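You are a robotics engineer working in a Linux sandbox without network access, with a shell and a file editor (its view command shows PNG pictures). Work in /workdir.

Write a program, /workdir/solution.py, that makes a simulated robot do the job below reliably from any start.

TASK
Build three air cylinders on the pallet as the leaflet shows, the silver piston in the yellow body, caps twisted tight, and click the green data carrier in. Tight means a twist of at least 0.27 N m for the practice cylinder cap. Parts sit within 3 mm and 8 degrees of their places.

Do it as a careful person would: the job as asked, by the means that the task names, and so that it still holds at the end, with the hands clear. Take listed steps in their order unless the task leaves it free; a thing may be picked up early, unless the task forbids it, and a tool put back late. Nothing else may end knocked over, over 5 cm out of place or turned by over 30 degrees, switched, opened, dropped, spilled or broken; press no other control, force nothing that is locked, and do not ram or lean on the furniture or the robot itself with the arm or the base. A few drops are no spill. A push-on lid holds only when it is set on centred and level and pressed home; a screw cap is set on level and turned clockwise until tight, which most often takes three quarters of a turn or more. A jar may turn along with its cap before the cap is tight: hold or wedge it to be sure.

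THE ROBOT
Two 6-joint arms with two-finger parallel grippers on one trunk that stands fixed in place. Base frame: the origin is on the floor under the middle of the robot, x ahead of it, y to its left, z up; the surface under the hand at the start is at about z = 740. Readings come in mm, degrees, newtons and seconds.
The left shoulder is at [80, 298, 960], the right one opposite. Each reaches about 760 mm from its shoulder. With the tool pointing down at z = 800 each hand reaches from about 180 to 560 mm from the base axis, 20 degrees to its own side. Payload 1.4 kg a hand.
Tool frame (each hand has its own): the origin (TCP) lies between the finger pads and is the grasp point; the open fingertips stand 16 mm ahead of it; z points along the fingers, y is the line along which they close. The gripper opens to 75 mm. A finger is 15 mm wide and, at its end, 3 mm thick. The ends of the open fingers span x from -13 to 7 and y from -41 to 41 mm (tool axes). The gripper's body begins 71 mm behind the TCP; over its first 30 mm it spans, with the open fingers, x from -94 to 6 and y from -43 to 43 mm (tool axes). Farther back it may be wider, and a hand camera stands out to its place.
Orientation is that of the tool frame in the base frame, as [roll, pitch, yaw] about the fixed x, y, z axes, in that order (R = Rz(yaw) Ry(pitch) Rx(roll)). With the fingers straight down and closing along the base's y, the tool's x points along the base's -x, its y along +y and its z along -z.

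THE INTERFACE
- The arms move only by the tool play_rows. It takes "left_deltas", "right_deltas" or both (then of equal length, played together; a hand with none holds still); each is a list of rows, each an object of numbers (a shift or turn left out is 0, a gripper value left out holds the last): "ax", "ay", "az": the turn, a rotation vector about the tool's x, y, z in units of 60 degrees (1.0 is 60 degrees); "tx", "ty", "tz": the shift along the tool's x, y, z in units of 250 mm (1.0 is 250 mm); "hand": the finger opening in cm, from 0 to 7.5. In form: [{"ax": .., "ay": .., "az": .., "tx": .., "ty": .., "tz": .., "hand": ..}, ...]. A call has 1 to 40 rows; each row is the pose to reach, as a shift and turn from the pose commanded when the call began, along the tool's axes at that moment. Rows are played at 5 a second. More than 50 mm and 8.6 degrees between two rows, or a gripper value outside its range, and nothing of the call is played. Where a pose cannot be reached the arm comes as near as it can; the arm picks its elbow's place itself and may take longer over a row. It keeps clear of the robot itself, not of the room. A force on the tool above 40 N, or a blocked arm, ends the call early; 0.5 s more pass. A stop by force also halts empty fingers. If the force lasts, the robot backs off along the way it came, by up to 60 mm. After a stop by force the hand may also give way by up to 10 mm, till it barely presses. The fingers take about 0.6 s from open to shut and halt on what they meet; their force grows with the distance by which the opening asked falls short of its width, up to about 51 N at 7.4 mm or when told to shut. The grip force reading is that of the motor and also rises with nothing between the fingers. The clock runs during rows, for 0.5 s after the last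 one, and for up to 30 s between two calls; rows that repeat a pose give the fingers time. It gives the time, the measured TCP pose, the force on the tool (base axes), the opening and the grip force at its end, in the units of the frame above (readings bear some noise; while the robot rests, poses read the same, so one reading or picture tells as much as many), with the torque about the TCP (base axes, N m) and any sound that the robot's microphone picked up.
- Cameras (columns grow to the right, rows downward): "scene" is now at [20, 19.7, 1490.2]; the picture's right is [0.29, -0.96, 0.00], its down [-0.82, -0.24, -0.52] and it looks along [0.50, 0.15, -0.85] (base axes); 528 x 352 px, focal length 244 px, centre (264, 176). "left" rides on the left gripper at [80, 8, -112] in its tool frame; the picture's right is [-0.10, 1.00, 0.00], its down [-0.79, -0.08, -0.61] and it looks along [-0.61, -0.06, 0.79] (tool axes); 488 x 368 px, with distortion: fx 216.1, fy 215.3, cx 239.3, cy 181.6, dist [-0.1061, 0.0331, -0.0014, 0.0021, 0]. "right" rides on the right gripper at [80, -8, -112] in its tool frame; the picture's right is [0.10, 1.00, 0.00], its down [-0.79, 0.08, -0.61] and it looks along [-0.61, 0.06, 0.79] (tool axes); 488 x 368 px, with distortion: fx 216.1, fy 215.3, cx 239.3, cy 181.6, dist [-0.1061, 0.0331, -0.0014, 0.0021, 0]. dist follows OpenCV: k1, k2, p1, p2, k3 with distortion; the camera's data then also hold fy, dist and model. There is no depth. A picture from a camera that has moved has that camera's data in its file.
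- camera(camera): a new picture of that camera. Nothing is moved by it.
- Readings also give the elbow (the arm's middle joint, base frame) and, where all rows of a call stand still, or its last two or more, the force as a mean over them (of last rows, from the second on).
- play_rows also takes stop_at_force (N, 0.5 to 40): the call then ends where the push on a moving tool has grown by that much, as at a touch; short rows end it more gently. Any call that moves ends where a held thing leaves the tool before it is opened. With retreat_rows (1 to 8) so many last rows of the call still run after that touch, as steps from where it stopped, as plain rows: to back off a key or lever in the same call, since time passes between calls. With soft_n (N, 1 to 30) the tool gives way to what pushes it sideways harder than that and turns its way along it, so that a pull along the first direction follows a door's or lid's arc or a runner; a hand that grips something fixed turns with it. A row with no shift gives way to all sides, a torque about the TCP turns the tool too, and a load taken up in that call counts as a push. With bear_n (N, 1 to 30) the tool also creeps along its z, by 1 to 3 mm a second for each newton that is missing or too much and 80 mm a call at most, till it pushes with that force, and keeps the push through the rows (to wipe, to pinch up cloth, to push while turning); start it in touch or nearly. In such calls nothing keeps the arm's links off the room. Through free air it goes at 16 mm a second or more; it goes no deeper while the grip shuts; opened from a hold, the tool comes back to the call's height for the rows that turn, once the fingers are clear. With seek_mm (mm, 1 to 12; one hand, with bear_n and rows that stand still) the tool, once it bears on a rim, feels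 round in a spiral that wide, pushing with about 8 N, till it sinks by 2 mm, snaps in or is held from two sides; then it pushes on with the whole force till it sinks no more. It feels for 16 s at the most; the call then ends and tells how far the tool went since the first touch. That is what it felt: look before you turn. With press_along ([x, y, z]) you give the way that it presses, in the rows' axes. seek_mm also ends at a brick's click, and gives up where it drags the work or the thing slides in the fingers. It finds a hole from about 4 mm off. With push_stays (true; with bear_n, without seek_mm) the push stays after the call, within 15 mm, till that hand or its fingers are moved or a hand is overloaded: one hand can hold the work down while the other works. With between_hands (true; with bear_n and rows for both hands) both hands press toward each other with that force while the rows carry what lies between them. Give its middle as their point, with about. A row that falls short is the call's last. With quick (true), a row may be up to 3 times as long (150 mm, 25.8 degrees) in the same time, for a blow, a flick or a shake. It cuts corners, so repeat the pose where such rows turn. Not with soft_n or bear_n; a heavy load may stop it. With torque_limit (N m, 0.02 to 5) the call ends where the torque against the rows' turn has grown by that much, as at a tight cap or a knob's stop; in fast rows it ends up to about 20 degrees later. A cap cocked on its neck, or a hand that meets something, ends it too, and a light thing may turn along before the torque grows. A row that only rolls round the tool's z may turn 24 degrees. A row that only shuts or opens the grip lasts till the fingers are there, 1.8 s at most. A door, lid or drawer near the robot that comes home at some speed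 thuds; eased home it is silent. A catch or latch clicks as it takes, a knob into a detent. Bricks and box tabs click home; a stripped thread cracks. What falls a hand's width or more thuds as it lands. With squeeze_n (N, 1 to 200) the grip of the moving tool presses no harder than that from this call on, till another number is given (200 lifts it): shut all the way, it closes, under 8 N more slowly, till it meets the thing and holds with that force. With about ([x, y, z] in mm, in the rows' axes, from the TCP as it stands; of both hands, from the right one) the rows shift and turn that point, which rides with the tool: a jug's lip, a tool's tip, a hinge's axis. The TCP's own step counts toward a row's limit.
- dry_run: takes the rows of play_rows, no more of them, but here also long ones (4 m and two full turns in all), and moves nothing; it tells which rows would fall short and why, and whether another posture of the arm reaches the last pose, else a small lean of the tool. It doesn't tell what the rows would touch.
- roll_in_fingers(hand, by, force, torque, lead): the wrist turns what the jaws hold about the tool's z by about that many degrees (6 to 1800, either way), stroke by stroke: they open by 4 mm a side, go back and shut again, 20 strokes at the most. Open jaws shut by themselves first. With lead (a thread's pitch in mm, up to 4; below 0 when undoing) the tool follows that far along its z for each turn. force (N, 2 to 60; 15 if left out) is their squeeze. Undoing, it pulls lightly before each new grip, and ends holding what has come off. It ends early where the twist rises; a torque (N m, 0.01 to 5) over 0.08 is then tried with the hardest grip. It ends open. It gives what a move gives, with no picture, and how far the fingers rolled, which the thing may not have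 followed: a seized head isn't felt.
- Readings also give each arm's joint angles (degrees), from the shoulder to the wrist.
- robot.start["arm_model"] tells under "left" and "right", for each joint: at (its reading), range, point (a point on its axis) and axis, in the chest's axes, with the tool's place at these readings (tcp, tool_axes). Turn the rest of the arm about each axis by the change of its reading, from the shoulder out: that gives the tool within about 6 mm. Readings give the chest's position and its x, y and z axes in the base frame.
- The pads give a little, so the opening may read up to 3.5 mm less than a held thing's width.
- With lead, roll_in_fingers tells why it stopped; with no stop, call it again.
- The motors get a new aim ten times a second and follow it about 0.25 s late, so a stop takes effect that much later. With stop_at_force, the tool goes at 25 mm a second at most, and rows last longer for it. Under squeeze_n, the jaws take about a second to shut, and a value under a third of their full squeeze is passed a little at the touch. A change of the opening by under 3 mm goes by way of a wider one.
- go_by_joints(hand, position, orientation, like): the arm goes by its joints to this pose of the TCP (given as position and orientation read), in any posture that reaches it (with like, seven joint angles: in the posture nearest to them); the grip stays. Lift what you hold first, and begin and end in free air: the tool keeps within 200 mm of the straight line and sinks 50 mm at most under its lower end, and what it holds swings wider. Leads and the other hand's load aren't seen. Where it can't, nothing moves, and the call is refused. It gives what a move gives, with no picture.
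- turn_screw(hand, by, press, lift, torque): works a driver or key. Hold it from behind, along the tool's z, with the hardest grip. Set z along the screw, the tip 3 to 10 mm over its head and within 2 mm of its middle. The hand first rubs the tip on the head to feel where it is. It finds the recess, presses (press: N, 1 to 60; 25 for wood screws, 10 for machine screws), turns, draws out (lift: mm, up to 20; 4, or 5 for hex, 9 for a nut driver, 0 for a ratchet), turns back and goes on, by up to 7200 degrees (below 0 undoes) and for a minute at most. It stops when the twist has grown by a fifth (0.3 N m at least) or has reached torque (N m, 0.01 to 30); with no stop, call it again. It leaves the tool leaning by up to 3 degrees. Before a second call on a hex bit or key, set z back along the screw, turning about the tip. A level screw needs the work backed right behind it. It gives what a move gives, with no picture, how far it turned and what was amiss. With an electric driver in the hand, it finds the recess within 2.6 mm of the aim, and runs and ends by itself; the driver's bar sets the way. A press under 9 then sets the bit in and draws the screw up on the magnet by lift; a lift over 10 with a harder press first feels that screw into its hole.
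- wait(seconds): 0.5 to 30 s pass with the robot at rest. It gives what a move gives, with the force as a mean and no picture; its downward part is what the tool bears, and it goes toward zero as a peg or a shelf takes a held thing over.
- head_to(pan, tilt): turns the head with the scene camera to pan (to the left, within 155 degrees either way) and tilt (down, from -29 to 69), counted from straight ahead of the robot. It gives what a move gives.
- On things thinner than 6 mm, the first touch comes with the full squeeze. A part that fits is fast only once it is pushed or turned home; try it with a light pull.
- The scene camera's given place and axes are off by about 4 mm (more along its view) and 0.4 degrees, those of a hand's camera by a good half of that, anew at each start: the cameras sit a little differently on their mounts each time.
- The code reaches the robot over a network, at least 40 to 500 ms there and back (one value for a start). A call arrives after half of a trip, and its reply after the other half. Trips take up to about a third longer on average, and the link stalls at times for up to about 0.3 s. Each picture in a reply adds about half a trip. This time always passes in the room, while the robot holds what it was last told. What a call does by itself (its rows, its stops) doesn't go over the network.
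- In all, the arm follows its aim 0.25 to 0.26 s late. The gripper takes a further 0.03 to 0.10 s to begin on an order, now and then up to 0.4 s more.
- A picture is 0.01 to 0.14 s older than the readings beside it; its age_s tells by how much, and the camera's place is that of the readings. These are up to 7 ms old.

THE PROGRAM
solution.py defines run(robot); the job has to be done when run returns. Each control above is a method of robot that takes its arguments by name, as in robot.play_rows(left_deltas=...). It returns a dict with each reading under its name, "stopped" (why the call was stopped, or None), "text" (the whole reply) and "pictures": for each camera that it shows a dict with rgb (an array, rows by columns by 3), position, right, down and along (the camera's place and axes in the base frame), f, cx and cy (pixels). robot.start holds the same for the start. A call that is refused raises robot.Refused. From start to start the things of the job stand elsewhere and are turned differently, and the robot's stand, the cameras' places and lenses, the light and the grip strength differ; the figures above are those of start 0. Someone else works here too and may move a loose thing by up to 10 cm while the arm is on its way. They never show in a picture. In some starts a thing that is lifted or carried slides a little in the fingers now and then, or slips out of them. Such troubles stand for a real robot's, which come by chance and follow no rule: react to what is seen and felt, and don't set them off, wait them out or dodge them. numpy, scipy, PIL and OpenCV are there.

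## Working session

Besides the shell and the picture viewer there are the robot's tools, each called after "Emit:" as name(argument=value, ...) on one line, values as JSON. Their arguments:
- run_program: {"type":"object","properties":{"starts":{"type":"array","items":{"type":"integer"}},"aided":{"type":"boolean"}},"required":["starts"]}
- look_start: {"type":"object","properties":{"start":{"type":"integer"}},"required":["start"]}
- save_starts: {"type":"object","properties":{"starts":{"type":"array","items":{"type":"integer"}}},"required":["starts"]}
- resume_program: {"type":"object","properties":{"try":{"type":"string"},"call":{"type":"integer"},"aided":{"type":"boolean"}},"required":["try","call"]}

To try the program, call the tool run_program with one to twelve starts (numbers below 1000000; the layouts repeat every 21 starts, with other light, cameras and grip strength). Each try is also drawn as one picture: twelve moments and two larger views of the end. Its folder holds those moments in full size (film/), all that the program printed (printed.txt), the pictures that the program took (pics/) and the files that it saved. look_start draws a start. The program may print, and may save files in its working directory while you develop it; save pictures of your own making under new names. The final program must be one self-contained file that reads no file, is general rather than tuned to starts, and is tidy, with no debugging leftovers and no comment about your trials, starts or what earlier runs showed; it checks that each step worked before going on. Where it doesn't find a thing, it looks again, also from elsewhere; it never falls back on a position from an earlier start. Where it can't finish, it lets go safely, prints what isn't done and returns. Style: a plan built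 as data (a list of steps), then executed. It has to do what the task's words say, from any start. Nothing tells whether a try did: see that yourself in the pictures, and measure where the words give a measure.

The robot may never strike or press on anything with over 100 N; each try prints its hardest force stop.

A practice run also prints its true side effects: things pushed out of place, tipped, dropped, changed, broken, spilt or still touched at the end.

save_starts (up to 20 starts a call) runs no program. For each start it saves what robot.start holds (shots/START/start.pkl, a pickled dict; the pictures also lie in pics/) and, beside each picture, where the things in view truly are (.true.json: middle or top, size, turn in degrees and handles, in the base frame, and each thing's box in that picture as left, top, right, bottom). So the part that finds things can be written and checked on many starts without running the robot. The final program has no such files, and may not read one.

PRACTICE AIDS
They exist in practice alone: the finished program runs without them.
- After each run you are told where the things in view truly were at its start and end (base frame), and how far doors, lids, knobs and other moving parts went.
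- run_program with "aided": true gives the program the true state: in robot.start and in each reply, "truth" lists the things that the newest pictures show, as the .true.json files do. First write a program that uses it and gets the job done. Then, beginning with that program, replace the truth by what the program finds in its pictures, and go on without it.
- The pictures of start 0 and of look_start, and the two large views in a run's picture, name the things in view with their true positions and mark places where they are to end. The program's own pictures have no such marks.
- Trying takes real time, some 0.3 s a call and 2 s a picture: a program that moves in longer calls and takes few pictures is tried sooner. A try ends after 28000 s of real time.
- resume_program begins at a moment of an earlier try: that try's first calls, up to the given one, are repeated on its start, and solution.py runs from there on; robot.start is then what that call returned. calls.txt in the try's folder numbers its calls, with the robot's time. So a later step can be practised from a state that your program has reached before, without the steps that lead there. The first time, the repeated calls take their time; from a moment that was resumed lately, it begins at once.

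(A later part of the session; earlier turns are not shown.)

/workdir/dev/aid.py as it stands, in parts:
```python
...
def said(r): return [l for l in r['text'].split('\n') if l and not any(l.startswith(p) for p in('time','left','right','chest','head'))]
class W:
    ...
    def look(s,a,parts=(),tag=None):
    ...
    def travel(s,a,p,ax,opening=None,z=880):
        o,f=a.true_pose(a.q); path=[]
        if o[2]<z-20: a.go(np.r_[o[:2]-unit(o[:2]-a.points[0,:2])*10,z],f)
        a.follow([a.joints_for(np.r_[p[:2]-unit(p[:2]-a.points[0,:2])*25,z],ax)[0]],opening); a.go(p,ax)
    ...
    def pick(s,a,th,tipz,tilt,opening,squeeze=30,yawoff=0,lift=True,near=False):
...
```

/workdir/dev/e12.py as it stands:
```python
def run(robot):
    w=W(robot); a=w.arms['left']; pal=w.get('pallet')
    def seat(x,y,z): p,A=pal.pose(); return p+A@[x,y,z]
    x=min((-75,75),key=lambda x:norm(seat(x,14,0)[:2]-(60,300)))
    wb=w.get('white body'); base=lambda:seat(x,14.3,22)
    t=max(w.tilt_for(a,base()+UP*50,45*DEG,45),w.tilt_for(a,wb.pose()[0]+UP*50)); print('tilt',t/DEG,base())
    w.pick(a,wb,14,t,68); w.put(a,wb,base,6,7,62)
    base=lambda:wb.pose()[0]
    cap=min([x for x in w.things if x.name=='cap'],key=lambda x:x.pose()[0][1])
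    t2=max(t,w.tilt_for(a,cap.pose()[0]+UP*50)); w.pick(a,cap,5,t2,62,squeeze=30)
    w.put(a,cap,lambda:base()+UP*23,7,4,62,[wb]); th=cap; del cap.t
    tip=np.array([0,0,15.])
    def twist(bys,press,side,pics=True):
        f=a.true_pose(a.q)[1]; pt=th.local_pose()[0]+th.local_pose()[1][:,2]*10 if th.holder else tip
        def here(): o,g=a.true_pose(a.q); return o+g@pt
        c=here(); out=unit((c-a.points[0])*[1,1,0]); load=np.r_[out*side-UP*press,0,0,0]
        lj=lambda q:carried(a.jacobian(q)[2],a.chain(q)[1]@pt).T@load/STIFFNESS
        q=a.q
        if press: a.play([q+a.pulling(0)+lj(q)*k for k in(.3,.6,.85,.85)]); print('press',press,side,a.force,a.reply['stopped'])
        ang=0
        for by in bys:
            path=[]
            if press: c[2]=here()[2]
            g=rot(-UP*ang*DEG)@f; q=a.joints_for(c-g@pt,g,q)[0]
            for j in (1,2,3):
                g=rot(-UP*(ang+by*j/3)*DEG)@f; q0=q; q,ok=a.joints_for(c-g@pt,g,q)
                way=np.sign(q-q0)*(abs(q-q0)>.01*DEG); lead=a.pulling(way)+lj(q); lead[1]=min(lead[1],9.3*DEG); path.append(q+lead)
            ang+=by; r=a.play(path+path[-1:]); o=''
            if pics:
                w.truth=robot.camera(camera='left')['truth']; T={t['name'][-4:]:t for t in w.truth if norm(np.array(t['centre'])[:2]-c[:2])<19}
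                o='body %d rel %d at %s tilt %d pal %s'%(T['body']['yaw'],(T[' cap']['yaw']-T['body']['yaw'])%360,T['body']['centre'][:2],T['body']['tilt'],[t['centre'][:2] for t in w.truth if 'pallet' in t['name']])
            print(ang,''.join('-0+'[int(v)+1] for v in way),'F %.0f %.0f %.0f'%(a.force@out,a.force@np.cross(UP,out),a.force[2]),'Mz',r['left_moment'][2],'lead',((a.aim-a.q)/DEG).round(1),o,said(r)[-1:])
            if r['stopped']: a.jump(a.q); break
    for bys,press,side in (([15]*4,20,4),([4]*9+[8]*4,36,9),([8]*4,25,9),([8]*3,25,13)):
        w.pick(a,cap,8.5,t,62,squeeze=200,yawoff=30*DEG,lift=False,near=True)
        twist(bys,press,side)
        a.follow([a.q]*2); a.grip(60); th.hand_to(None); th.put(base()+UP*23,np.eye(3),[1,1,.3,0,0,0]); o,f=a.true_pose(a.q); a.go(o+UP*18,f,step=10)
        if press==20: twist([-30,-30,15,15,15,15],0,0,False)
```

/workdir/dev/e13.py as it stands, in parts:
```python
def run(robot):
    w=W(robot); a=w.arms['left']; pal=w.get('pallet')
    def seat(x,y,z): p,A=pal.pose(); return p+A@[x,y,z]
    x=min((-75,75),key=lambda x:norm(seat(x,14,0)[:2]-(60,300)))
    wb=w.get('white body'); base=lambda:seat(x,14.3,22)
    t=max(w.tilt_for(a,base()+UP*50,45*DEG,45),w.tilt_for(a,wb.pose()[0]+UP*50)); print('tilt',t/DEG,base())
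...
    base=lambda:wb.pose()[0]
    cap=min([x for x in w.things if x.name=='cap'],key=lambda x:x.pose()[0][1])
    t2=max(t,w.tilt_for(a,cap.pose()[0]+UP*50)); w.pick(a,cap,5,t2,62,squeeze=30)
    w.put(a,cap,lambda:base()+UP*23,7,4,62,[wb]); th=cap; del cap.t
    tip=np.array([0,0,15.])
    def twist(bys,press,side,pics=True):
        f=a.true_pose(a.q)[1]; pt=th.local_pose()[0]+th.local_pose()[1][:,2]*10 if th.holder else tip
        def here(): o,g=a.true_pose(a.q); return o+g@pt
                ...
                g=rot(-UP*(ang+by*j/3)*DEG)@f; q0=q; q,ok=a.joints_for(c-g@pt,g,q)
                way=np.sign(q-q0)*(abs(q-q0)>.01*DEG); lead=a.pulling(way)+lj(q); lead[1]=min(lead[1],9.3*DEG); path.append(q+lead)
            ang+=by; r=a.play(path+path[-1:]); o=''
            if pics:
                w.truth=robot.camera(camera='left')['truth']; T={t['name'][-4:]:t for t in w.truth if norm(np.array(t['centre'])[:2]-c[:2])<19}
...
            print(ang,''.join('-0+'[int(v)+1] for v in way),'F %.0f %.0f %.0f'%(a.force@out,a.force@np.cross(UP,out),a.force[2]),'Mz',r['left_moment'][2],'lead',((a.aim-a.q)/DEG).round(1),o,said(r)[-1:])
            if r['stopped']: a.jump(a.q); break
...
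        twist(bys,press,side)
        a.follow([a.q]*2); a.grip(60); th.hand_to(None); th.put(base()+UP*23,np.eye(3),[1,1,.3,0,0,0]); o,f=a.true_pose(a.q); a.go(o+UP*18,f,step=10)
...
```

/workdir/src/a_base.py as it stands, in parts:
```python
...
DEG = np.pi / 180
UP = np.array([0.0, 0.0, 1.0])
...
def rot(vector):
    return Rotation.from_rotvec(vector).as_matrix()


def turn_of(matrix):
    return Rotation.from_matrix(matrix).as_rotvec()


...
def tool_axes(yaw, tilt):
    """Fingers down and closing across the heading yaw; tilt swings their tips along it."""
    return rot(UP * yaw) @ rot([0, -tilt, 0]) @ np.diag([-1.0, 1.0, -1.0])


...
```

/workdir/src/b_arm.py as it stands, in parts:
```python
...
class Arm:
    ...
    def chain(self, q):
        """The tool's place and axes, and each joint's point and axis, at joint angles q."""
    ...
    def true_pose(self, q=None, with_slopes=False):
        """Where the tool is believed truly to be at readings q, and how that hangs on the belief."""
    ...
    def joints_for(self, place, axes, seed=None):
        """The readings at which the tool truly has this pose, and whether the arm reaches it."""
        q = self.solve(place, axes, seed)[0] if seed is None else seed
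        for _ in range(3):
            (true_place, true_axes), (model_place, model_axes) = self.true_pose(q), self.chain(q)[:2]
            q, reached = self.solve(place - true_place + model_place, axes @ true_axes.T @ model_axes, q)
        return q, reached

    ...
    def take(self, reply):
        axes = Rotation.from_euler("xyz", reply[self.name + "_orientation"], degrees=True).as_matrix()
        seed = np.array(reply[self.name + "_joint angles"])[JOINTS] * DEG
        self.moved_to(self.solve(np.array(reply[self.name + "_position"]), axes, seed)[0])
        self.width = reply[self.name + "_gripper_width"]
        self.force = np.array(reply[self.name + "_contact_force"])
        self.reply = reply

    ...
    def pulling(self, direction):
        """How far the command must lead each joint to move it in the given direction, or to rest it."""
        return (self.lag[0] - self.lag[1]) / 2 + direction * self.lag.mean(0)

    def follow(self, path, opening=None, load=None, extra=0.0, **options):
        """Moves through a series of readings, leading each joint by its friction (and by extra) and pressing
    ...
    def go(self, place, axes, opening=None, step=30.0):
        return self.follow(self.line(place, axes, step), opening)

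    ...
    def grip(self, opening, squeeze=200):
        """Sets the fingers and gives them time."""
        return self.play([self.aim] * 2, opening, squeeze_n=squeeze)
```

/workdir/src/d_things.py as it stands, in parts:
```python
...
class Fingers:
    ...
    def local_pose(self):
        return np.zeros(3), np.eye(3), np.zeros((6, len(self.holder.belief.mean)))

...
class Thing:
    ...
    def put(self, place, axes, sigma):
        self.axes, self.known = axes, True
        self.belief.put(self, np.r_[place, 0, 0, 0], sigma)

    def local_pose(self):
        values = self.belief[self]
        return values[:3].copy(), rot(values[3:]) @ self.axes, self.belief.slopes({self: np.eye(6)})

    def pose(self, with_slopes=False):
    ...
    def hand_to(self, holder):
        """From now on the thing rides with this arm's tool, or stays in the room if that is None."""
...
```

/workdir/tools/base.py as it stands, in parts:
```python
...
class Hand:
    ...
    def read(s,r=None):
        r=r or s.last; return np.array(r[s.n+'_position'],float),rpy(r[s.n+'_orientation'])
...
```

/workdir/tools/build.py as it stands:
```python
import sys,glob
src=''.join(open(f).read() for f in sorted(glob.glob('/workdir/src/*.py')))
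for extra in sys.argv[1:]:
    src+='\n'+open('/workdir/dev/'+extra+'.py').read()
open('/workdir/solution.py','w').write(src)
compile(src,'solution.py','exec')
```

```bash
cd /workdir && python - <<'E'
s=open('/workdir/dev/e12.py').read()
s=s.replace("w.pick(a,wb,14,t,68); w.put(a,wb,base,6,7,62)","t=0; w.travel(a,wb.pose()[0]+UP*80,tool_axes(0,0)); w.look(a,[wb]); w.look(a,[wb])")
a=s.index("    for bys,press,side in")
s=s[:a]+'''    for bys,press,side in (([15]*4,20,0),([5]*16,32,0)):
        w.pick(a,cap,8.5,t,62,squeeze=200,yawoff=(30 if press==20 else -2)*DEG,lift=False,near=True)
        twist(bys,press,side)
        a.follow([a.q]*2); a.grip(60); th.hand_to(None); th.put(base()+UP*23,np.eye(3),[1,1,.3,0,0,0]); o,f=a.true_pose(a.q); a.go(o+UP*18,f,step=10)
    twist([-40,-40,20,20,20,20],0,0,False)
'''
s=s.replace(""" pal %s'%""","""'%""").replace(",[t['centre'][:2] for t in w.truth if 'pallet' in t['name']])",")")
open('/workdir/dev/e13.py','w').write(s)
E
python tools/build.py aid e13 log
```

```text
(no output)
```

Emit:
run_program(starts=[0], aided=true)

```text
start 0: the program ran to its end; ended at 189 s after 135 calls; force stops 0; side effects: none; picture: runs/021_start0/film.png
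truly, at the start (base frame, mm): practice pallet middle [490.0, 135.0, 754.0], turned -90.0 degrees; red practice cylinder body middle [558.0, 531.0, 755.0], turned -24.0 degrees; black practice piston middle [477.0, -264.0, 754.0], turned -2.0 degrees; practice spring middle [374.0, 209.0, 750.0], turned -38.0 degrees; yellow practice cylinder body middle [393.0, 520.0, 755.0], turned -164.0 degrees; silver practice piston middle [608.0, 6.0, 754.0], turned -43.0 degrees; practice spring middle [584.0, 194.0, 750.0], turned 44.0 degrees; white practice cylinder body middle [389.0, 378.0, 755.0], turned 120.0 degrees; black practice piston middle [402.0, -17.0, 754.0], turned 133.0 degrees; practice spring middle [361.0, -37.0, 750.0], turned 171.0 degrees; practice cylinder cap middle [552.0, 461.0, 768.0], turned -90.0 degrees; practice cylinder cap middle [552.0, 385.0, 768.0], turned -90.0 degrees; practice cylinder cap middle [552.0, 309.0, 768.0], turned -90.0 degrees; data carrier middle [361.0, 157.0, 750.0], turned 161.0 degrees; cylinder shell board middle [510.0, 385.0, 753.0], turned -90.0 degrees; piston and spring board middle [519.0, -116.0, 747.0], turned -88.0 degrees
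truly, at the end (base frame, mm): practice pallet middle [490.0, 135.0, 754.0], turned -90.0 degrees; red practice cylinder body middle [558.0, 531.0, 755.0], turned -24.0 degrees; black practice piston middle [477.0, -264.0, 754.0], turned -2.0 degrees; yellow practice cylinder body middle [393.0, 520.0, 755.0], turned -164.0 degrees; white practice cylinder body middle [375.0, 389.0, 755.0], turned 57.0 degrees; black practice piston middle [402.0, -17.0, 754.0], turned 133.0 degrees; practice cylinder cap middle [552.0, 461.0, 768.0], turned -90.0 degrees; practice cylinder cap middle [552.0, 385.0, 768.0], turned -90.0 degrees; practice cylinder cap middle [375.0, 389.0, 769.0], turned 138.0 degrees; data carrier middle [361.0, 157.0, 750.0], turned 161.0 degrees; cylinder shell board middle [510.0, 385.0, 753.0], turned -90.0 degrees; air cylinder leaflet middle [760.0, 204.0, 873.0], turned -86.0 degrees
-1.3] body 116 rel 115 at [382.0, 375.0] tilt 0 []
60 +-+-+- F 5 -2 16 Mz 0.16 lead [ 0.2  2.8  3.  -3.8 -1.5 -1.2] body 115 rel 101 at [382.0, 376.0] tilt 0 []
look at  pallet q0.85 n91 s1 [-0.2  0.4  0.1] cap q0.87 n68 s45 [-1.1 -6.2 -3.7]
trim [0.57 0.02] 1 roll -0.0
grip 46.4 51.5 [-0.25 -0.59 25.63]
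press 32 0 [ 3.6  0.8 22.7] None
5 +-+-+- F 5 -1 26 Mz 0.17 lead [ 0.2  5.4  4.  -6.8 -0.7 -1.4] body 114 rel 98 at [381.0, 376.0] tilt 0 []
10 +-+-+- F 2 -1 27 Mz 0.21 lead [ 0.3  5.8  3.9 -6.9 -1.1 -1.4] body 113 rel 94 at [381.0, 377.0] tilt 0 []
15 +-+-+- F 1 -2 27 Mz 0.24 lead [ 0.3  5.7  4.2 -7.1 -1.6 -1.8] body 112 rel 90 at [380.0, 377.0] tilt 0 []
20 +-+-+- F 4 -0 28 Mz 0.19 lead [ 0.3  5.6  4.2 -7.  -2.1 -2. ] body 110 rel 88 at [380.0, 377.0] tilt 0 []
25 +-+-+- F 3 -3 27 Mz 0.27 lead [ 0.3  5.7  4.  -6.6 -2.7 -2.1] body 108 rel 85 at [380.0, 378.0] tilt 0 []
30 +-+-+- F 3 -1 28 Mz 0.29 lead [ 0.3  5.8  3.9 -6.5 -3.1 -2.2] body 105 rel 83 at [379.0, 378.0] tilt 0 []
35 +-+-+- F 2 -1 28 Mz 0.28 lead [ 0.4  5.7  4.1 -6.4 -3.6 -2.1] body 101 rel 82 at [379.0, 379.0] tilt 1 []
40 +-+-+- F 3 0 27 Mz 0.22 lead [ 0.3  5.8  3.9 -6.  -4.2 -2. ] body 96 rel 82 at [378.0, 380.0] tilt 0 []
45 +-+-+- F 2 0 28 Mz 0.25 lead [ 0.3  5.7  4.1 -5.9 -4.8 -2.4] body 92 rel 81 at [377.0, 380.0] tilt 1 []
50 +-+-+- F 3 -0 27 Mz 0.23 lead [ 0.4  5.8  4.  -5.5 -5.3 -2. ] body 87 rel 81 at [376.0, 382.0] tilt 1 []
55 +-+-+- F 3 -1 28 Mz 0.21 lead [ 0.5  5.7  4.1 -5.2 -5.7 -2. ] body 82 rel 81 at [376.0, 383.0] tilt 1 []
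60 +-+-+- F 2 0 29 Mz 0.24 lead [ 0.4  5.7  4.  -4.6 -6.4 -2. ] body 77 rel 81 at [375.0, 384.0] tilt 1 []
65 +-+-+- F 2 -1 28 Mz 0.21 lead [ 0.5  5.9  3.9 -4.2 -6.8 -2.1] body 72 rel 81 at [375.0, 385.0] tilt 1 []
70 +-+-+- F 1 0 28 Mz 0.23 lead [ 0.6  5.8  4.  -3.7 -7.2 -1.9] body 67 rel 81 at [375.0, 386.0] tilt 1 []
75 +-+-+- F 0 1 29 Mz 0.26 lead [ 0.6  5.7  4.2 -3.2 -7.6 -2.1] body 62 rel 81 at [375.0, 387.0] tilt 1 []
80 +-+-+- F 1 1 28 Mz 0.22 lead [ 0.7  5.9  4.  -2.4 -7.9 -2. ] body 57 rel 81 at [375.0, 389.0] tilt 1 []
-40 -+-+-+ F -8 1 1 Mz -0.11 lead [-0.4  1.  -0.8  0.8 -1.2  1. ]  []
-80 -+-+-+ F -7 -1 1 Mz -0.08 lead [-0.3  1.  -0.8  0.8 -1.2  1.3]  []
-60 +-+-+- F 7 0 -2 Mz 0.12 lead [ 0.4 -1.7  0.4 -0.6  1.2 -1. ]  []
-40 +-+-+- F 8 0 -2 Mz 0.09 lead [ 0.4 -1.8  0.8 -1.   1.3 -1.2]  []
-20 +-+-+- F 7 -1 -2 Mz 0.12 lead [ 0.4 -1.7  0.6 -0.6  1.2 -1. ]  []
0 +-+-+- F 8 -0 -1 Mz 0.08 lead [ 0.4 -1.6  0.7 -0.9  1.2 -1.2]  []
calls 136 cpu 5
```

```bash
cd /workdir && python - <<'E'
s=open('/workdir/dev/e13.py').read()
a=s.index("    for bys,press,side in")
s=s[:a]+'''    w.pick(a,cap,8.5,t,62,squeeze=200,yawoff=30*DEG,lift=False,near=True); twist([35,31],20,0)
    a.follow([a.q]*2); w.look(a,[]); p,A=cap.pose(); wb.put(p-A[:,2]*23,A,[.3]*3+[0]*3); wb.hand_to(a); del wb.t
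    o,f=a.true_pose(a.q); a.go(o+UP*120,f,step=15); w.look(a,[cap]); b=w.arms['right']
    P=np.array([400,40,960.]); FL=tool_axes(-90*DEG,90*DEG); FR=tool_axes(90*DEG,90*DEG)
    q,ok=a.joints_for(P,FL); print(ok,q/DEG); a.follow([q]); w.look(a,[cap],'left')
    p,A=cap.local_pose()[:2]; wb.put(p-A[:,2]*23,A,[.5]*3+[.01]*3)
    tipb=np.array([0,0,17.])
    def goal(d): p,A=wb.pose(); return p+A[:,2]*d-FR@tipb
    q,ok=b.joints_for(goal(-60),FR); print(ok,q/DEG); b.follow([q]); w.things=[wb,cap]
    for d in (-35,-15): w.look(b,[wb],'right'); b.go(goal(d),FR,step=10)
    w.look(b,[wb],'right'); b.go(goal(-8),FR,step=5); w.look(b,[wb],'right'); b.go(goal(15),FR,step=5); b.grip(0,200); print('w',b.width,a.width)
    ax=wb.pose()[1][:,2]; c=wb.pose()[0]; home={h:h.true_pose(h.q) for h in(a,b)}; cur={a:0,b:0}
    def turn(angs,n=3):
        rows={}
        for h,ang in zip((a,b),angs):
            o,f=home[h]; o0,f0=h.chain(h.aim)[:2]; rows[h.name+'_deltas']=R_=[]; q=h.q
            for g in list(np.linspace(cur[h],ang,n+1)[1:])+[ang]:
                R=rot(-ax*g*DEG); q=h.joints_for(c+R@(o-c),R@f,q)[0]; pl,fx=h.chain(q+h.pulling(0))[:2]
                R_.append(dict(zip(('tx','ty','tz','ax','ay','az'),np.r_[f0.T@(pl-o0)/250,turn_of(f0.T@fx)/60/DEG].tolist())))
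            h.aim=q+h.pulling(0); cur[h]=ang
        r=robot.play_rows(**rows); a.take(r); b.take(r)
        m=np.mean([[np.array(x[h+'_moment'])@ax for h in('left','right')] for x in [r]+[robot.wait(seconds=.5) for k in range(3)]],0)
        got=[-turn_of(h.true_pose(h.q)[1]@home[h][1].T)@ax/DEG for h in(a,b)]
        print(angs,'got %.1f %.1f rel %.1f'%(*got,got[0]-got[1]),'M',m.round(3),'lead6',[round((h.aim-h.q)[5]/DEG,1) for h in(a,b)],said(r)[-1:])
    for d in (0,20,30,40,52):
        for angs in ((d/2,-d/2),(d/2+10,-d/2+10),(d/2,-d/2),(d/2-10,-d/2-10)): turn(angs)
    for d in (60,70): turn((d/2-10,-d/2-10))
'''
open('/workdir/dev/e14.py','w').write(s)
E
python tools/build.py aid e14 log
```

```text
(no output)
```

Emit:
run_program(starts=[0], aided=true)

```text
start 0: the program ran to its end; ended at 78 s after 52 calls; force stops 0; side effects: none; picture: runs/022_start0/film.png
truly, at the start (base frame, mm): practice pallet middle [490.0, 135.0, 754.0], turned -90.0 degrees; red practice cylinder body middle [558.0, 531.0, 755.0], turned -24.0 degrees; black practice piston middle [477.0, -264.0, 754.0], turned -2.0 degrees; practice spring middle [374.0, 209.0, 750.0], turned -38.0 degrees; yellow practice cylinder body middle [393.0, 520.0, 755.0], turned -164.0 degrees; silver practice piston middle [608.0, 6.0, 754.0], turned -43.0 degrees; practice spring middle [584.0, 194.0, 750.0], turned 44.0 degrees; white practice cylinder body middle [389.0, 378.0, 755.0], turned 120.0 degrees; black practice piston middle [402.0, -17.0, 754.0], turned 133.0 degrees; practice spring middle [361.0, -37.0, 750.0], turned 171.0 degrees; practice cylinder cap middle [552.0, 461.0, 768.0], turned -90.0 degrees; practice cylinder cap middle [552.0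, 385.0, 768.0], turned -90.0 degrees; practice cylinder cap middle [552.0, 309.0, 768.0], turned -90.0 degrees; data carrier middle [361.0, 157.0, 750.0], turned 161.0 degrees; cylinder shell board middle [510.0, 385.0, 753.0], turned -90.0 degrees; piston and spring board middle [519.0, -116.0, 747.0], turned -88.0 degrees
truly, at the end (base frame, mm): practice pallet middle [490.0, 135.0, 754.0], turned -90.0 degrees; red practice cylinder body middle [558.0, 531.0, 755.0], turned -24.0 degrees; black practice piston middle [477.0, -264.0, 754.0], turned -2.0 degrees; practice spring middle [374.0, 209.0, 750.0], turned -38.0 degrees; yellow practice cylinder body middle [393.0, 520.0, 755.0], turned -164.0 degrees; practice spring middle [584.0, 194.0, 750.0], turned 44.0 degrees; white practice cylinder body middle [399.0, 459.0, 755.0], turned -51.0 degrees; black practice piston middle [402.0, -17.0, 754.0], turned 133.0 degrees; practice cylinder cap middle [552.0, 385.0, 768.0], turned -90.0 degrees; practice cylinder cap middle [399.0, 459.0, 769.0], turned 116.0 degrees; data carrier middle [361.0, 157.0, 750.0], turned 161.0 degrees; cylinder shell board middle [510.0, 385.0, 753.0], turned -90.0 degrees; air cylinder leaflet middle [760.0, 204.0, 873.0], turned -86.0 degrees
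tilt 0.0 [504.3 210.  762. ]
look at  pallet q0.84 n77 s1 [-0.1  0.5  0.5] cap q0.90 n68 s1 [0.3 0.1 0.1]
trim [ 0.18 -0.54] 3 roll 0.1
grip 46.8 29.3 [ 1.64  0.09 21.68]
look held  pallet q0.74 n94 s5 [0.1 2.7 0.8] shell  q0.83 n82 s3 [0.5 0.6 0.3] cap q0.86 n51 s1 [-0.2  0.2 -0. ]
cap est-true [-0.1  0.3 -0.2] tilt 0 est 0.2 z [800.0, 812.0] yaw -90.0 [ 0.37 -0.04 20.4 ]
look over  pallet q0.84 n105 s2 [-0.2 -0.7  0.3] cap q0.85 n52 s0 [ 0. -0. -0.] white  q0.85 n52 s2 [ 0.5 -0.3 -0.5]
trim [0.32 3.4 ] 4 trim [0.27 3.02] 0 down foot [-1.2 -0.2  3.2] F [-3.7 -0.1  1.1] w 46.8 None []
look after  pallet q0.86 n131 s3 [-0.   1.1  1. ] shell  q0.82 n86 s1 [ 0.3  0.3 -0.2] cap q0.79 n68 s56 [2.5 6.7 3.7]
cap est-true [-8.4 -3.3 -0. ] tilt 0 est 0.0 z [763.0, 775.0] yaw -76.0
look at  shell  q0.71 n108 s1 [ 0.5 -0.2  0.6] cap q0.78 n67 s60 [-2.6  7.1  3.8]
trim [0.31 0.23] 0 roll 0.8
grip 0.0 37.0 [-0.38 -0.34 25.51]
press 20 0 [-0.9  0.6  3.8] None
Traceback (most recent call last):
  File "solution.py", line 953, in run
    try: _run(L)
         ~~~~^^^
  File "solution.py", line 910, in run
    w.pick(a,cap,8.5,t,62,squeeze=200,yawoff=30*DEG,lift=False,near=True); twist([35,31],20,0)
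                                                                           ~~~~~^^^^^^^^^^^^^^
  File "solution.py", line 907, in twist
    o='body %d rel %d at %s tilt %d'%(T['body']['yaw'],(T[' cap']['yaw']-T['body']['yaw'])%360,T['body']['centre'][:2],T['body']['tilt'])
                                      ~^^^^^^^^
KeyError: 'body'

calls 53 cpu 5
```

```bash
cd /workdir && ls . src dev tools && wc -l src/*.py dev/*.py && cat src/a_base.py src/b_arm.py
```

```text
.:
dev
pics
runs
shots
solution.py
src
start0
tmp
tools

dev:
aid.py
e1.py
e10.py
e11.py
e12.py
e13.py
e14.py
e2.py
e3.py
e4.py
e5.py
e6.py
e7.py
e8.py
e9.py
log.py

src:
a_base.py
b_arm.py
c_view.py
d_things.py

tools:
ba.py
base.py
build.py
cam.py
drift.py
edge.py
gather.py
jl.py
kin.py
lay.py
plot.py
ps.py
rep.py
sheet.py
  124 src/a_base.py
  251 src/b_arm.py
  214 src/c_view.py
  212 src/d_things.py
   73 dev/aid.py
   36 dev/e1.py
   35 dev/e10.py
   26 dev/e11.py
   38 dev/e12.py
   38 dev/e13.py
   60 dev/e14.py
   16 dev/e2.py
   25 dev/e3.py
   35 dev/e4.py
   42 dev/e5.py
   21 dev/e6.py
   11 dev/e7.py
   14 dev/e8.py
   19 dev/e9.py
   19 dev/log.py
 1309 total
"""Builds three air cylinders on the pallet and clicks the data carrier in.

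Lengths are in mm and angles in radians unless a name says otherwise. One Gaussian belief holds
the errors of both arms and of the cameras together with the pose of every thing; each picture
sharpens it by fitting the things' edges. The job itself is the list PLAN at the end of the file.
"""
from dataclasses import dataclass, field

import cv2
import numpy as np
from scipy.spatial.transform import Rotation

DEG = np.pi / 180
UP = np.array([0.0, 0.0, 1.0])
TABLE = 740.0


class Trouble(Exception):
    """A step did not work out."""


# ---------------------------------------------------------------- geometry

def rot(vector):
    return Rotation.from_rotvec(vector).as_matrix()


def turn_of(matrix):
    return Rotation.from_matrix(matrix).as_rotvec()


def norm(v):
    return np.linalg.norm(v, axis=-1)


def unit(v):
    v = np.asarray(v, float)
    return v / (norm(v)[..., None] + 1e-12)


def wrap(angle):
    return (angle + np.pi) % (2 * np.pi) - np.pi


def lean_of(axis):
    """The angle between an axis and the vertical."""
    return np.arccos(np.clip(axis[2], -1, 1))


def turn_between(a, b):
    """The shortest rotation that takes direction a to direction b."""
    cross = np.cross(a, b)
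    return rot(unit(cross) * np.arctan2(norm(cross), a @ b))


def tool_axes(yaw, tilt):
    """Fingers down and closing across the heading yaw; tilt swings their tips along it."""
    return rot(UP * yaw) @ rot([0, -tilt, 0]) @ np.diag([-1.0, 1.0, -1.0])


def carried(twists, arm):
    """Twists (6 x n: shift, turn) taken about a point that lies arm away."""
    return np.vstack([twists[:3] + np.cross(twists[3:].T, arm).T, twists[3:]])


def turned(axes, twists):
    return np.vstack([axes @ twists[:3], axes @ twists[3:]])


class Belief:
    """A Gaussian over named blocks of unknowns."""

    def __init__(self):
        self.mean, self.cov, self.place = np.zeros(0), np.zeros((0, 0)), {}

    def __getitem__(self, key):
        return self.mean[self.place[key]]

    def put(self, key, mean, sigma):
        """Starts a block afresh; sigma is a list of deviations or a covariance."""
        if key not in self.place:
            self.place[key] = slice(len(self.mean), len(self.mean) + len(mean))
            self.mean, self.cov = np.pad(self.mean, (0, len(mean))), np.pad(self.cov, (0, len(mean)))
        self.fade(key, 0.0, sigma)
        self.mean[self.place[key]] = mean

    def fade(self, key, keep, sigma):
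        """Lets a block forget: keep is the share of it that stays."""
        at = self.place[key]
        self.mean[at] *= keep
        self.cov[at] *= keep
        self.cov[:, at] *= keep
        self.loosen(key, sigma, 1 - keep ** 2)

    def loosen(self, key, sigma, share=1.0):
        at, sigma = self.place[key], np.asarray(sigma, float)
        self.cov[at, at] += share * (sigma if sigma.ndim == 2 else np.diag(sigma ** 2))

    def derive(self, key, mean, slopes):
        """Makes a block a linear function of what is believed now."""
        at, cross = self.place[key], slopes @ self.cov
        own = cross @ slopes.T
        self.cov[at], self.cov[:, at] = cross, cross.T
        self.cov[at, at] = own
        self.mean[at] = mean

    def slopes(self, parts):
        """One matrix over all unknowns from the matrices of single blocks."""
        matrix = np.zeros((len(next(iter(parts.values()))), len(self.mean)))
        for key, part in parts.items():
            matrix[:, self.place[key]] += part
        return matrix

    def spread(self, slopes):
        return slopes @ self.cov @ slopes.T

    def learn(self, slopes, miss, noise):
        """Takes in that slopes @ (truth - mean) was measured as miss, with covariance noise."""
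        gain = self.cov @ slopes.T @ np.linalg.inv(self.spread(slopes) + noise)
        self.mean += gain @ miss
        self.cov -= gain @ slopes @ self.cov
        self.cov = (self.cov + self.cov.T) / 2


# ---------------------------------------------------------------- the arms

JOINTS = [0, 1, 3, 4, 5, 6]
MIDDLE = np.array([0, 40, 80, 60, 90, 0]) * DEG
FRICTION = np.array([[0.40, 1.55, 0.60, 1.15, 1.0, 0.85], [0.40, 1.85, 1.20, 1.15, 1.0, 0.85]]) * DEG
STIFFNESS = np.array([80, 80, 80, 10, 10, 10]) * 1000.0
PLAY = 0.12 * DEG
# How the true joint angles differ from their readings: offset, scale, sag and wind-up.
JOINT_ERROR = np.array([[0, 0, 0, 0, 0, 0], [0, 0, 0, 0, 0, 0], [0, 0, 0, 0.4, 0.2, 0],
                        [-0.14, -0.04, -0.02, -0.03, -0.11, -0.06]])
JOINT_DOUBT = np.array([[1.5, 1.2, 1.5, 1.8, 1.8, 2.0], [1.4, 1.2, 0.8, 0.7, 0.6, 0.3], [0, 0.1, 0.1, 0.4, 0.3, 0],
                        [0.03] * 6])
# Errors of the build: the mounting's shift and lean, link lengths, skew of the axes.
BUILD_DOUBT = np.r_[6, 6, 3, 0.9 * DEG, 0.9 * DEG, [2.5] * 3, [1.5] * 3, [0.2 * DEG] * 10]
WOBBLE = np.r_[np.array([0.05, 0.06, 0.08, 0.08, 0.08, 0.08]) * DEG, 0.6, 0.6, 0.6]
MOUNT_DOUBT = np.r_[2.3, 2.0, 2.3, [0.25 * DEG] * 3]


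class Arm:
    """One arm: its kinematics, what is believed of its errors, and moves that allow for friction."""

    def __init__(self, robot, belief, name):
        self.robot, self.belief, self.name = robot, belief, name
        self.side = 1 if name == "left" else -1
        model, chest = robot.start["arm_model"][name], np.array(robot.start["chest position"])
        self.zero = np.array(model["at"])[JOINTS] * DEG
        self.limits = np.array(model["range"])[JOINTS] * DEG
        self.points, self.axes = np.array(model["point"])[JOINTS] + chest, unit(np.array(model["axis"])[JOINTS])
        self.tool = np.array(model["tcp"]) + chest, rot(turn_of(np.array(model["tool_axes"]).T))
        belief.put((name, "joints"), JOINT_ERROR.ravel(), JOINT_DOUBT.ravel())
        for key, doubt in (("build", BUILD_DOUBT), ("wobble", WOBBLE), ("mount", MOUNT_DOUBT)):
            belief.put((name, key), 0 * doubt, doubt)
        self.q, self.slack, self.lag = self.zero, np.zeros(6), FRICTION.copy()
        self.take(robot.start)
        self.aim, self.opening, self.held = self.q, self.width, None
        place, axes = self.chain(self.q)[:2]
        eye, sight = camera_pose(robot.start["pictures"][name])
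        self.mount = axes.T @ (eye - place), axes.T @ sight

    # -- kinematics

    def chain(self, q):
        """The tool's place and axes, and each joint's point and axis, at joint angles q."""
        turns = rot(self.axes * (q - self.zero)[:, None])
        axes, shift, points, directions = np.eye(3), np.zeros(3), [], []
        for point, axis, turn in zip(self.points, self.axes, turns):
            points.append(axes @ point + shift)
            directions.append(axes @ axis)
            axes, shift = axes @ turn, shift + axes @ (point - turn @ point)
        return axes @ self.tool[0] + shift, axes @ self.tool[1], np.array(points), np.array(directions)

    def jacobian(self, q):
        place, axes, points, directions = self.chain(q)
        return place, axes, np.vstack([np.cross(directions, place - points).T, directions.T])

    def solve(self, place, axes, seed=None):
        """Joint angles for a pose of the model's tool, and whether they reach it."""
        q = self.facing(place) if seed is None else seed
        weight = np.r_[1, 1, 1, 200, 200, 200]
        for _ in range(30):
            at, now, slopes = self.jacobian(q)
            miss, slopes = np.r_[place - at, turn_of(axes @ now.T)] * weight, slopes * weight[:, None]
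            if norm(miss) < 0.02:
                break
            step = np.linalg.solve(slopes.T @ slopes + 9 * np.eye(6), slopes.T @ miss)
            q = np.clip(q + step * min(1, 0.4 / abs(step).max()), *self.limits.T)
        return q, norm(miss) < 0.5

    def heading(self, place):
        """The direction from the shoulder to a place."""
        return np.arctan2(*(place[:2] - self.points[0, :2])[::-1])

    def facing(self, place):
        return MIDDLE + np.r_[self.heading(place) * self.axes[0, 2], np.zeros(5)]

    def true_pose(self, q=None, with_slopes=False):
        """Where the tool is believed truly to be at readings q, and how that hangs on the belief."""
        here = q is None
        q = self.q if here else q
        place, _, points, directions = self.chain(q)
        masses = [1.2, 0.9, 0.4, 0.4, 0.8]
        centres = [points[1:3].mean(0), points[2:4].mean(0), points[3], points[4], 0.6 * points[5] + 0.4 * place]
        borne = np.array([[1, 1, 1, 1, 1]] * 2 + [[0, 1, 1, 1, 1], [0, 0, 0, 1, 1]] + [[0, 0, 0, 0, 1]] * 2) * masses
        weight = (np.cross(borne @ centres - borne.sum(1)[:, None] * points, -9.81e-3 * UP) * directions).sum(1)
        causes = np.array([np.ones(6), q - MIDDLE, weight, here * (self.aim - q) / DEG]) * DEG
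        wobble, joints = self.belief[self.name, "wobble"], self.belief[self.name, "joints"].reshape(4, 6)
        error = (causes * joints).sum(0) + wobble[:6]
        error[0] -= here * PLAY * self.slack[0]
        place, axes, points, directions = self.chain(q + error)
        shifts = np.vstack([np.eye(3), unit(np.diff(points, axis=0)[1:4]), directions[4],
                            np.cross(directions[4], directions[3]), np.cross(directions[4], directions[5])])
        across = unit(np.cross(directions[1:], np.diff(points, axis=0)))
        skews = np.vstack([np.eye(3)[:2], across, np.cross(across, directions[1:])])
        pivots = np.vstack([points[[0, 0]], points[1:], points[1:]])
        shifts, skews = np.hstack([shifts, 0 * shifts]), np.hstack([np.cross(skews, place - pivots), skews])
        build = np.vstack([shifts[:3], skews[:2], shifts[3:], skews[2:]]).T
        twist = build @ self.belief[self.name, "build"]
        pose = place + twist[:3] + wobble[6:], rot(twist[3:]) @ axes
        if not with_slopes:
            return pose
        moves = np.vstack([np.cross(directions, place - points).T, directions.T])
        return pose + (self.belief.slopes({(self.name, "joints"): np.hstack([moves * cause for cause in causes]),
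                                           (self.name, "build"): build,
                                           (self.name, "wobble"): np.hstack([moves, np.eye(6, 3)])}),)

    def joints_for(self, place, axes, seed=None):
        """The readings at which the tool truly has this pose, and whether the arm reaches it."""
        q = self.solve(place, axes, seed)[0] if seed is None else seed
        for _ in range(3):
            (true_place, true_axes), (model_place, model_axes) = self.true_pose(q), self.chain(q)[:2]
            q, reached = self.solve(place - true_place + model_place, axes @ true_axes.T @ model_axes, q)
        return q, reached

    # -- readings

    def moved_to(self, q):
        step = q - self.q
        self.slack = np.clip(self.slack + step / PLAY, -1, 1)
        self.belief.fade((self.name, "wobble"), np.exp(-np.sqrt(norm(step) / 2)), WOBBLE)
        self.q = q

    def take(self, reply):
        axes = Rotation.from_euler("xyz", reply[self.name + "_orientation"], degrees=True).as_matrix()
        seed = np.array(reply[self.name + "_joint angles"])[JOINTS] * DEG
        self.moved_to(self.solve(np.array(reply[self.name + "_position"]), axes, seed)[0])
        self.width = reply[self.name + "_gripper_width"]
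        self.force = np.array(reply[self.name + "_contact_force"])
        self.reply = reply

    def take_camera(self, picture):
        eye, sight = camera_pose(picture)
        axes = sight @ self.mount[1].T
        self.moved_to(self.solve(eye - axes @ self.mount[0], axes, self.q)[0])

    # -- moving

    def rows(self, aims):
        """The commanded joint angles aims with their poses, filled in so that no step is too long."""
        poses = [self.chain(self.aim)[:2] + (self.aim,)]
        for aim in aims:
            count, longest = 0, 1.0
            while longest >= 1:
                count = int(count * longest) + 1
                steps = [self.chain(q)[:2] + (q,) for q in np.linspace(poses[-1][2], aim, count + 1)]
                longest = max(max(norm(b[0] - a[0]) / 48, norm(turn_of(b[1] @ a[1].T)) / (8.3 * DEG))
                              for a, b in zip(steps, steps[1:]))
            poses += steps[1:]
        return poses[1:]

    def play(self, aims, opening=None, **options):
        """Commands a series of joint angles. The reply tells whether the call was stopped."""
        poses = self.rows([np.clip(aim, *self.limits.T) for aim in aims])
        self.opening = self.opening if opening is None else opening
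        for first in range(0, len(poses), 40):
            origin, frame = self.chain(self.aim)[:2]
            rows = [dict(zip(("tx", "ty", "tz", "ax", "ay", "az"),
                             np.r_[frame.T @ (place - origin) / 250, turn_of(frame.T @ axes) / (60 * DEG)].tolist()))
                    for place, axes, _ in poses[first:first + 40]]
            if opening is not None:
                rows = [dict(row, hand=float(opening) / 10) for row in rows]
            reply = self.robot.play_rows(**{self.name + "_deltas": rows}, **options)
            self.aim = poses[first:first + 40][-1][2]
            self.take(reply)
            if reply["stopped"]:
                self.aim = self.q
                break
        return reply

    def pulling(self, direction):
        """How far the command must lead each joint to move it in the given direction, or to rest it."""
        return (self.lag[0] - self.lag[1]) / 2 + direction * self.lag.mean(0)

    def follow(self, path, opening=None, load=None, extra=0.0, **options):
        """Moves through a series of readings, leading each joint by its friction (and by extra) and pressing
        with load, a force and a torque. Moves through free air teach the friction."""
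        turning, way, aims = self.q, np.zeros(6), []
        for last, q in zip([self.q] + path, path):
            before, way = way, np.where(abs(q - last) > 1e-5, np.sign(q - last), way)
            turning = np.where(way == before, turning, last)
            bearing = 0 if load is None else load @ self.jacobian(q)[2] / STIFFNESS
            aims.append(q + self.pulling(way) + way * extra + bearing)
        reply = self.play(aims + aims[-1:], opening, **options)
        if load is None and not reply["stopped"]:
            moved = way * (self.q - turning) > 0.1 * DEG
            for row, sign in enumerate((1, -1)):
                seen = np.clip(sign * (self.aim - self.q), FRICTION[row] * 0.3, FRICTION[row] * 1.7 + 0.2 * DEG)
                self.lag[row] += 0.25 * (moved & (way == sign)) * (seen - self.lag[row])
        return reply

    def line(self, place, axes, step=30.0):
        """Readings along the straight way from the tool's true pose to another."""
        origin, frame = self.true_pose(self.q)
        turn = turn_of(axes @ frame.T)
        count = int(max(norm(place - origin) / step, norm(turn) / (6 * DEG))) + 1
        path = [self.q]
        for share in np.arange(1, count + 1) / count:
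            path.append(self.joints_for(origin + (place - origin) * share, rot(turn * share) @ frame, path[-1])[0])
        return path[1:]

    def go(self, place, axes, opening=None, step=30.0):
        return self.follow(self.line(place, axes, step), opening)

    def fine_step(self, point, by, joints):
        """The step of some joints that shifts a point of the tool. The elbow sticks and slips most, so it rests."""
        slopes = carried(self.jacobian(self.q)[2], self.chain(self.q)[1] @ point)[:3]
        step = np.zeros(6)
        step[[1, 3, 4]] = np.linalg.solve(slopes[:, [1, 3, 4]], by)
        return step * (abs(step) > 0.06 * DEG) * np.isin(np.arange(6), joints)

    def dip(self, point):
        """The step of the shoulder alone that lowers a point of the tool by 1 mm, and the point's shift."""
        slope = carried(self.jacobian(self.q)[2], self.chain(self.q)[1] @ point)[:3, 1]
        return -np.eye(6)[1] / slope[2], -slope / slope[2]

    def sink(self, point, depth, pace=3.0, **options):
        """Lowers a point of the tool by a short way, slowly, along the shoulder's arc."""
        step, count = self.dip(point)[0] * depth, int(abs(depth) / pace) + 1
        return self.follow([self.q + step * share for share in np.arange(1, count + 1) / count], **options)

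    def at(self, point):
        place, axes = self.true_pose()
        return place + axes @ point

    def trim(self, point, target, above=0.0, across=0.5, height=1.5):
        """Brings a point of the tool to where sinking by above takes it to a target close by.
        Returns how far it would then miss it sideways, and how far it is above."""
        extra = np.zeros(6)
        for attempt in range(16):
            slant, miss, ease = self.dip(point)[1], target - self.at(point), 1 + attempt / 15
            aside = miss + slant * miss[2]
            if attempt < 10 and abs(miss[2] + above) > height * ease:
                step = self.fine_step(point, miss - slant * above, (1, 3, 4))
            elif attempt < 15 and norm(aside) > across * ease:
                step = self.fine_step(point, aside, (3, 4))
            else:
                self.tries = attempt
                return norm(aside), -miss[2]
            before = self.q
            self.follow([self.q + step], extra=extra)
            extra = (extra + 0.15 * DEG) * (step != 0) * (abs(self.q - before) < 0.05 * DEG)

    def jump(self, q):
        """Goes by the joints, which also makes the command known."""
        place, axes = self.chain(q)[:2]
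        self.aim = q
        self.take(self.robot.go_by_joints(hand=self.name, position=place.tolist(),
                                          orientation=Rotation.from_matrix(axes).as_euler("xyz", degrees=True).tolist()))

    def grip(self, opening, squeeze=200):
        """Sets the fingers and gives them time."""
        return self.play([self.aim] * 2, opening, squeeze_n=squeeze)
```

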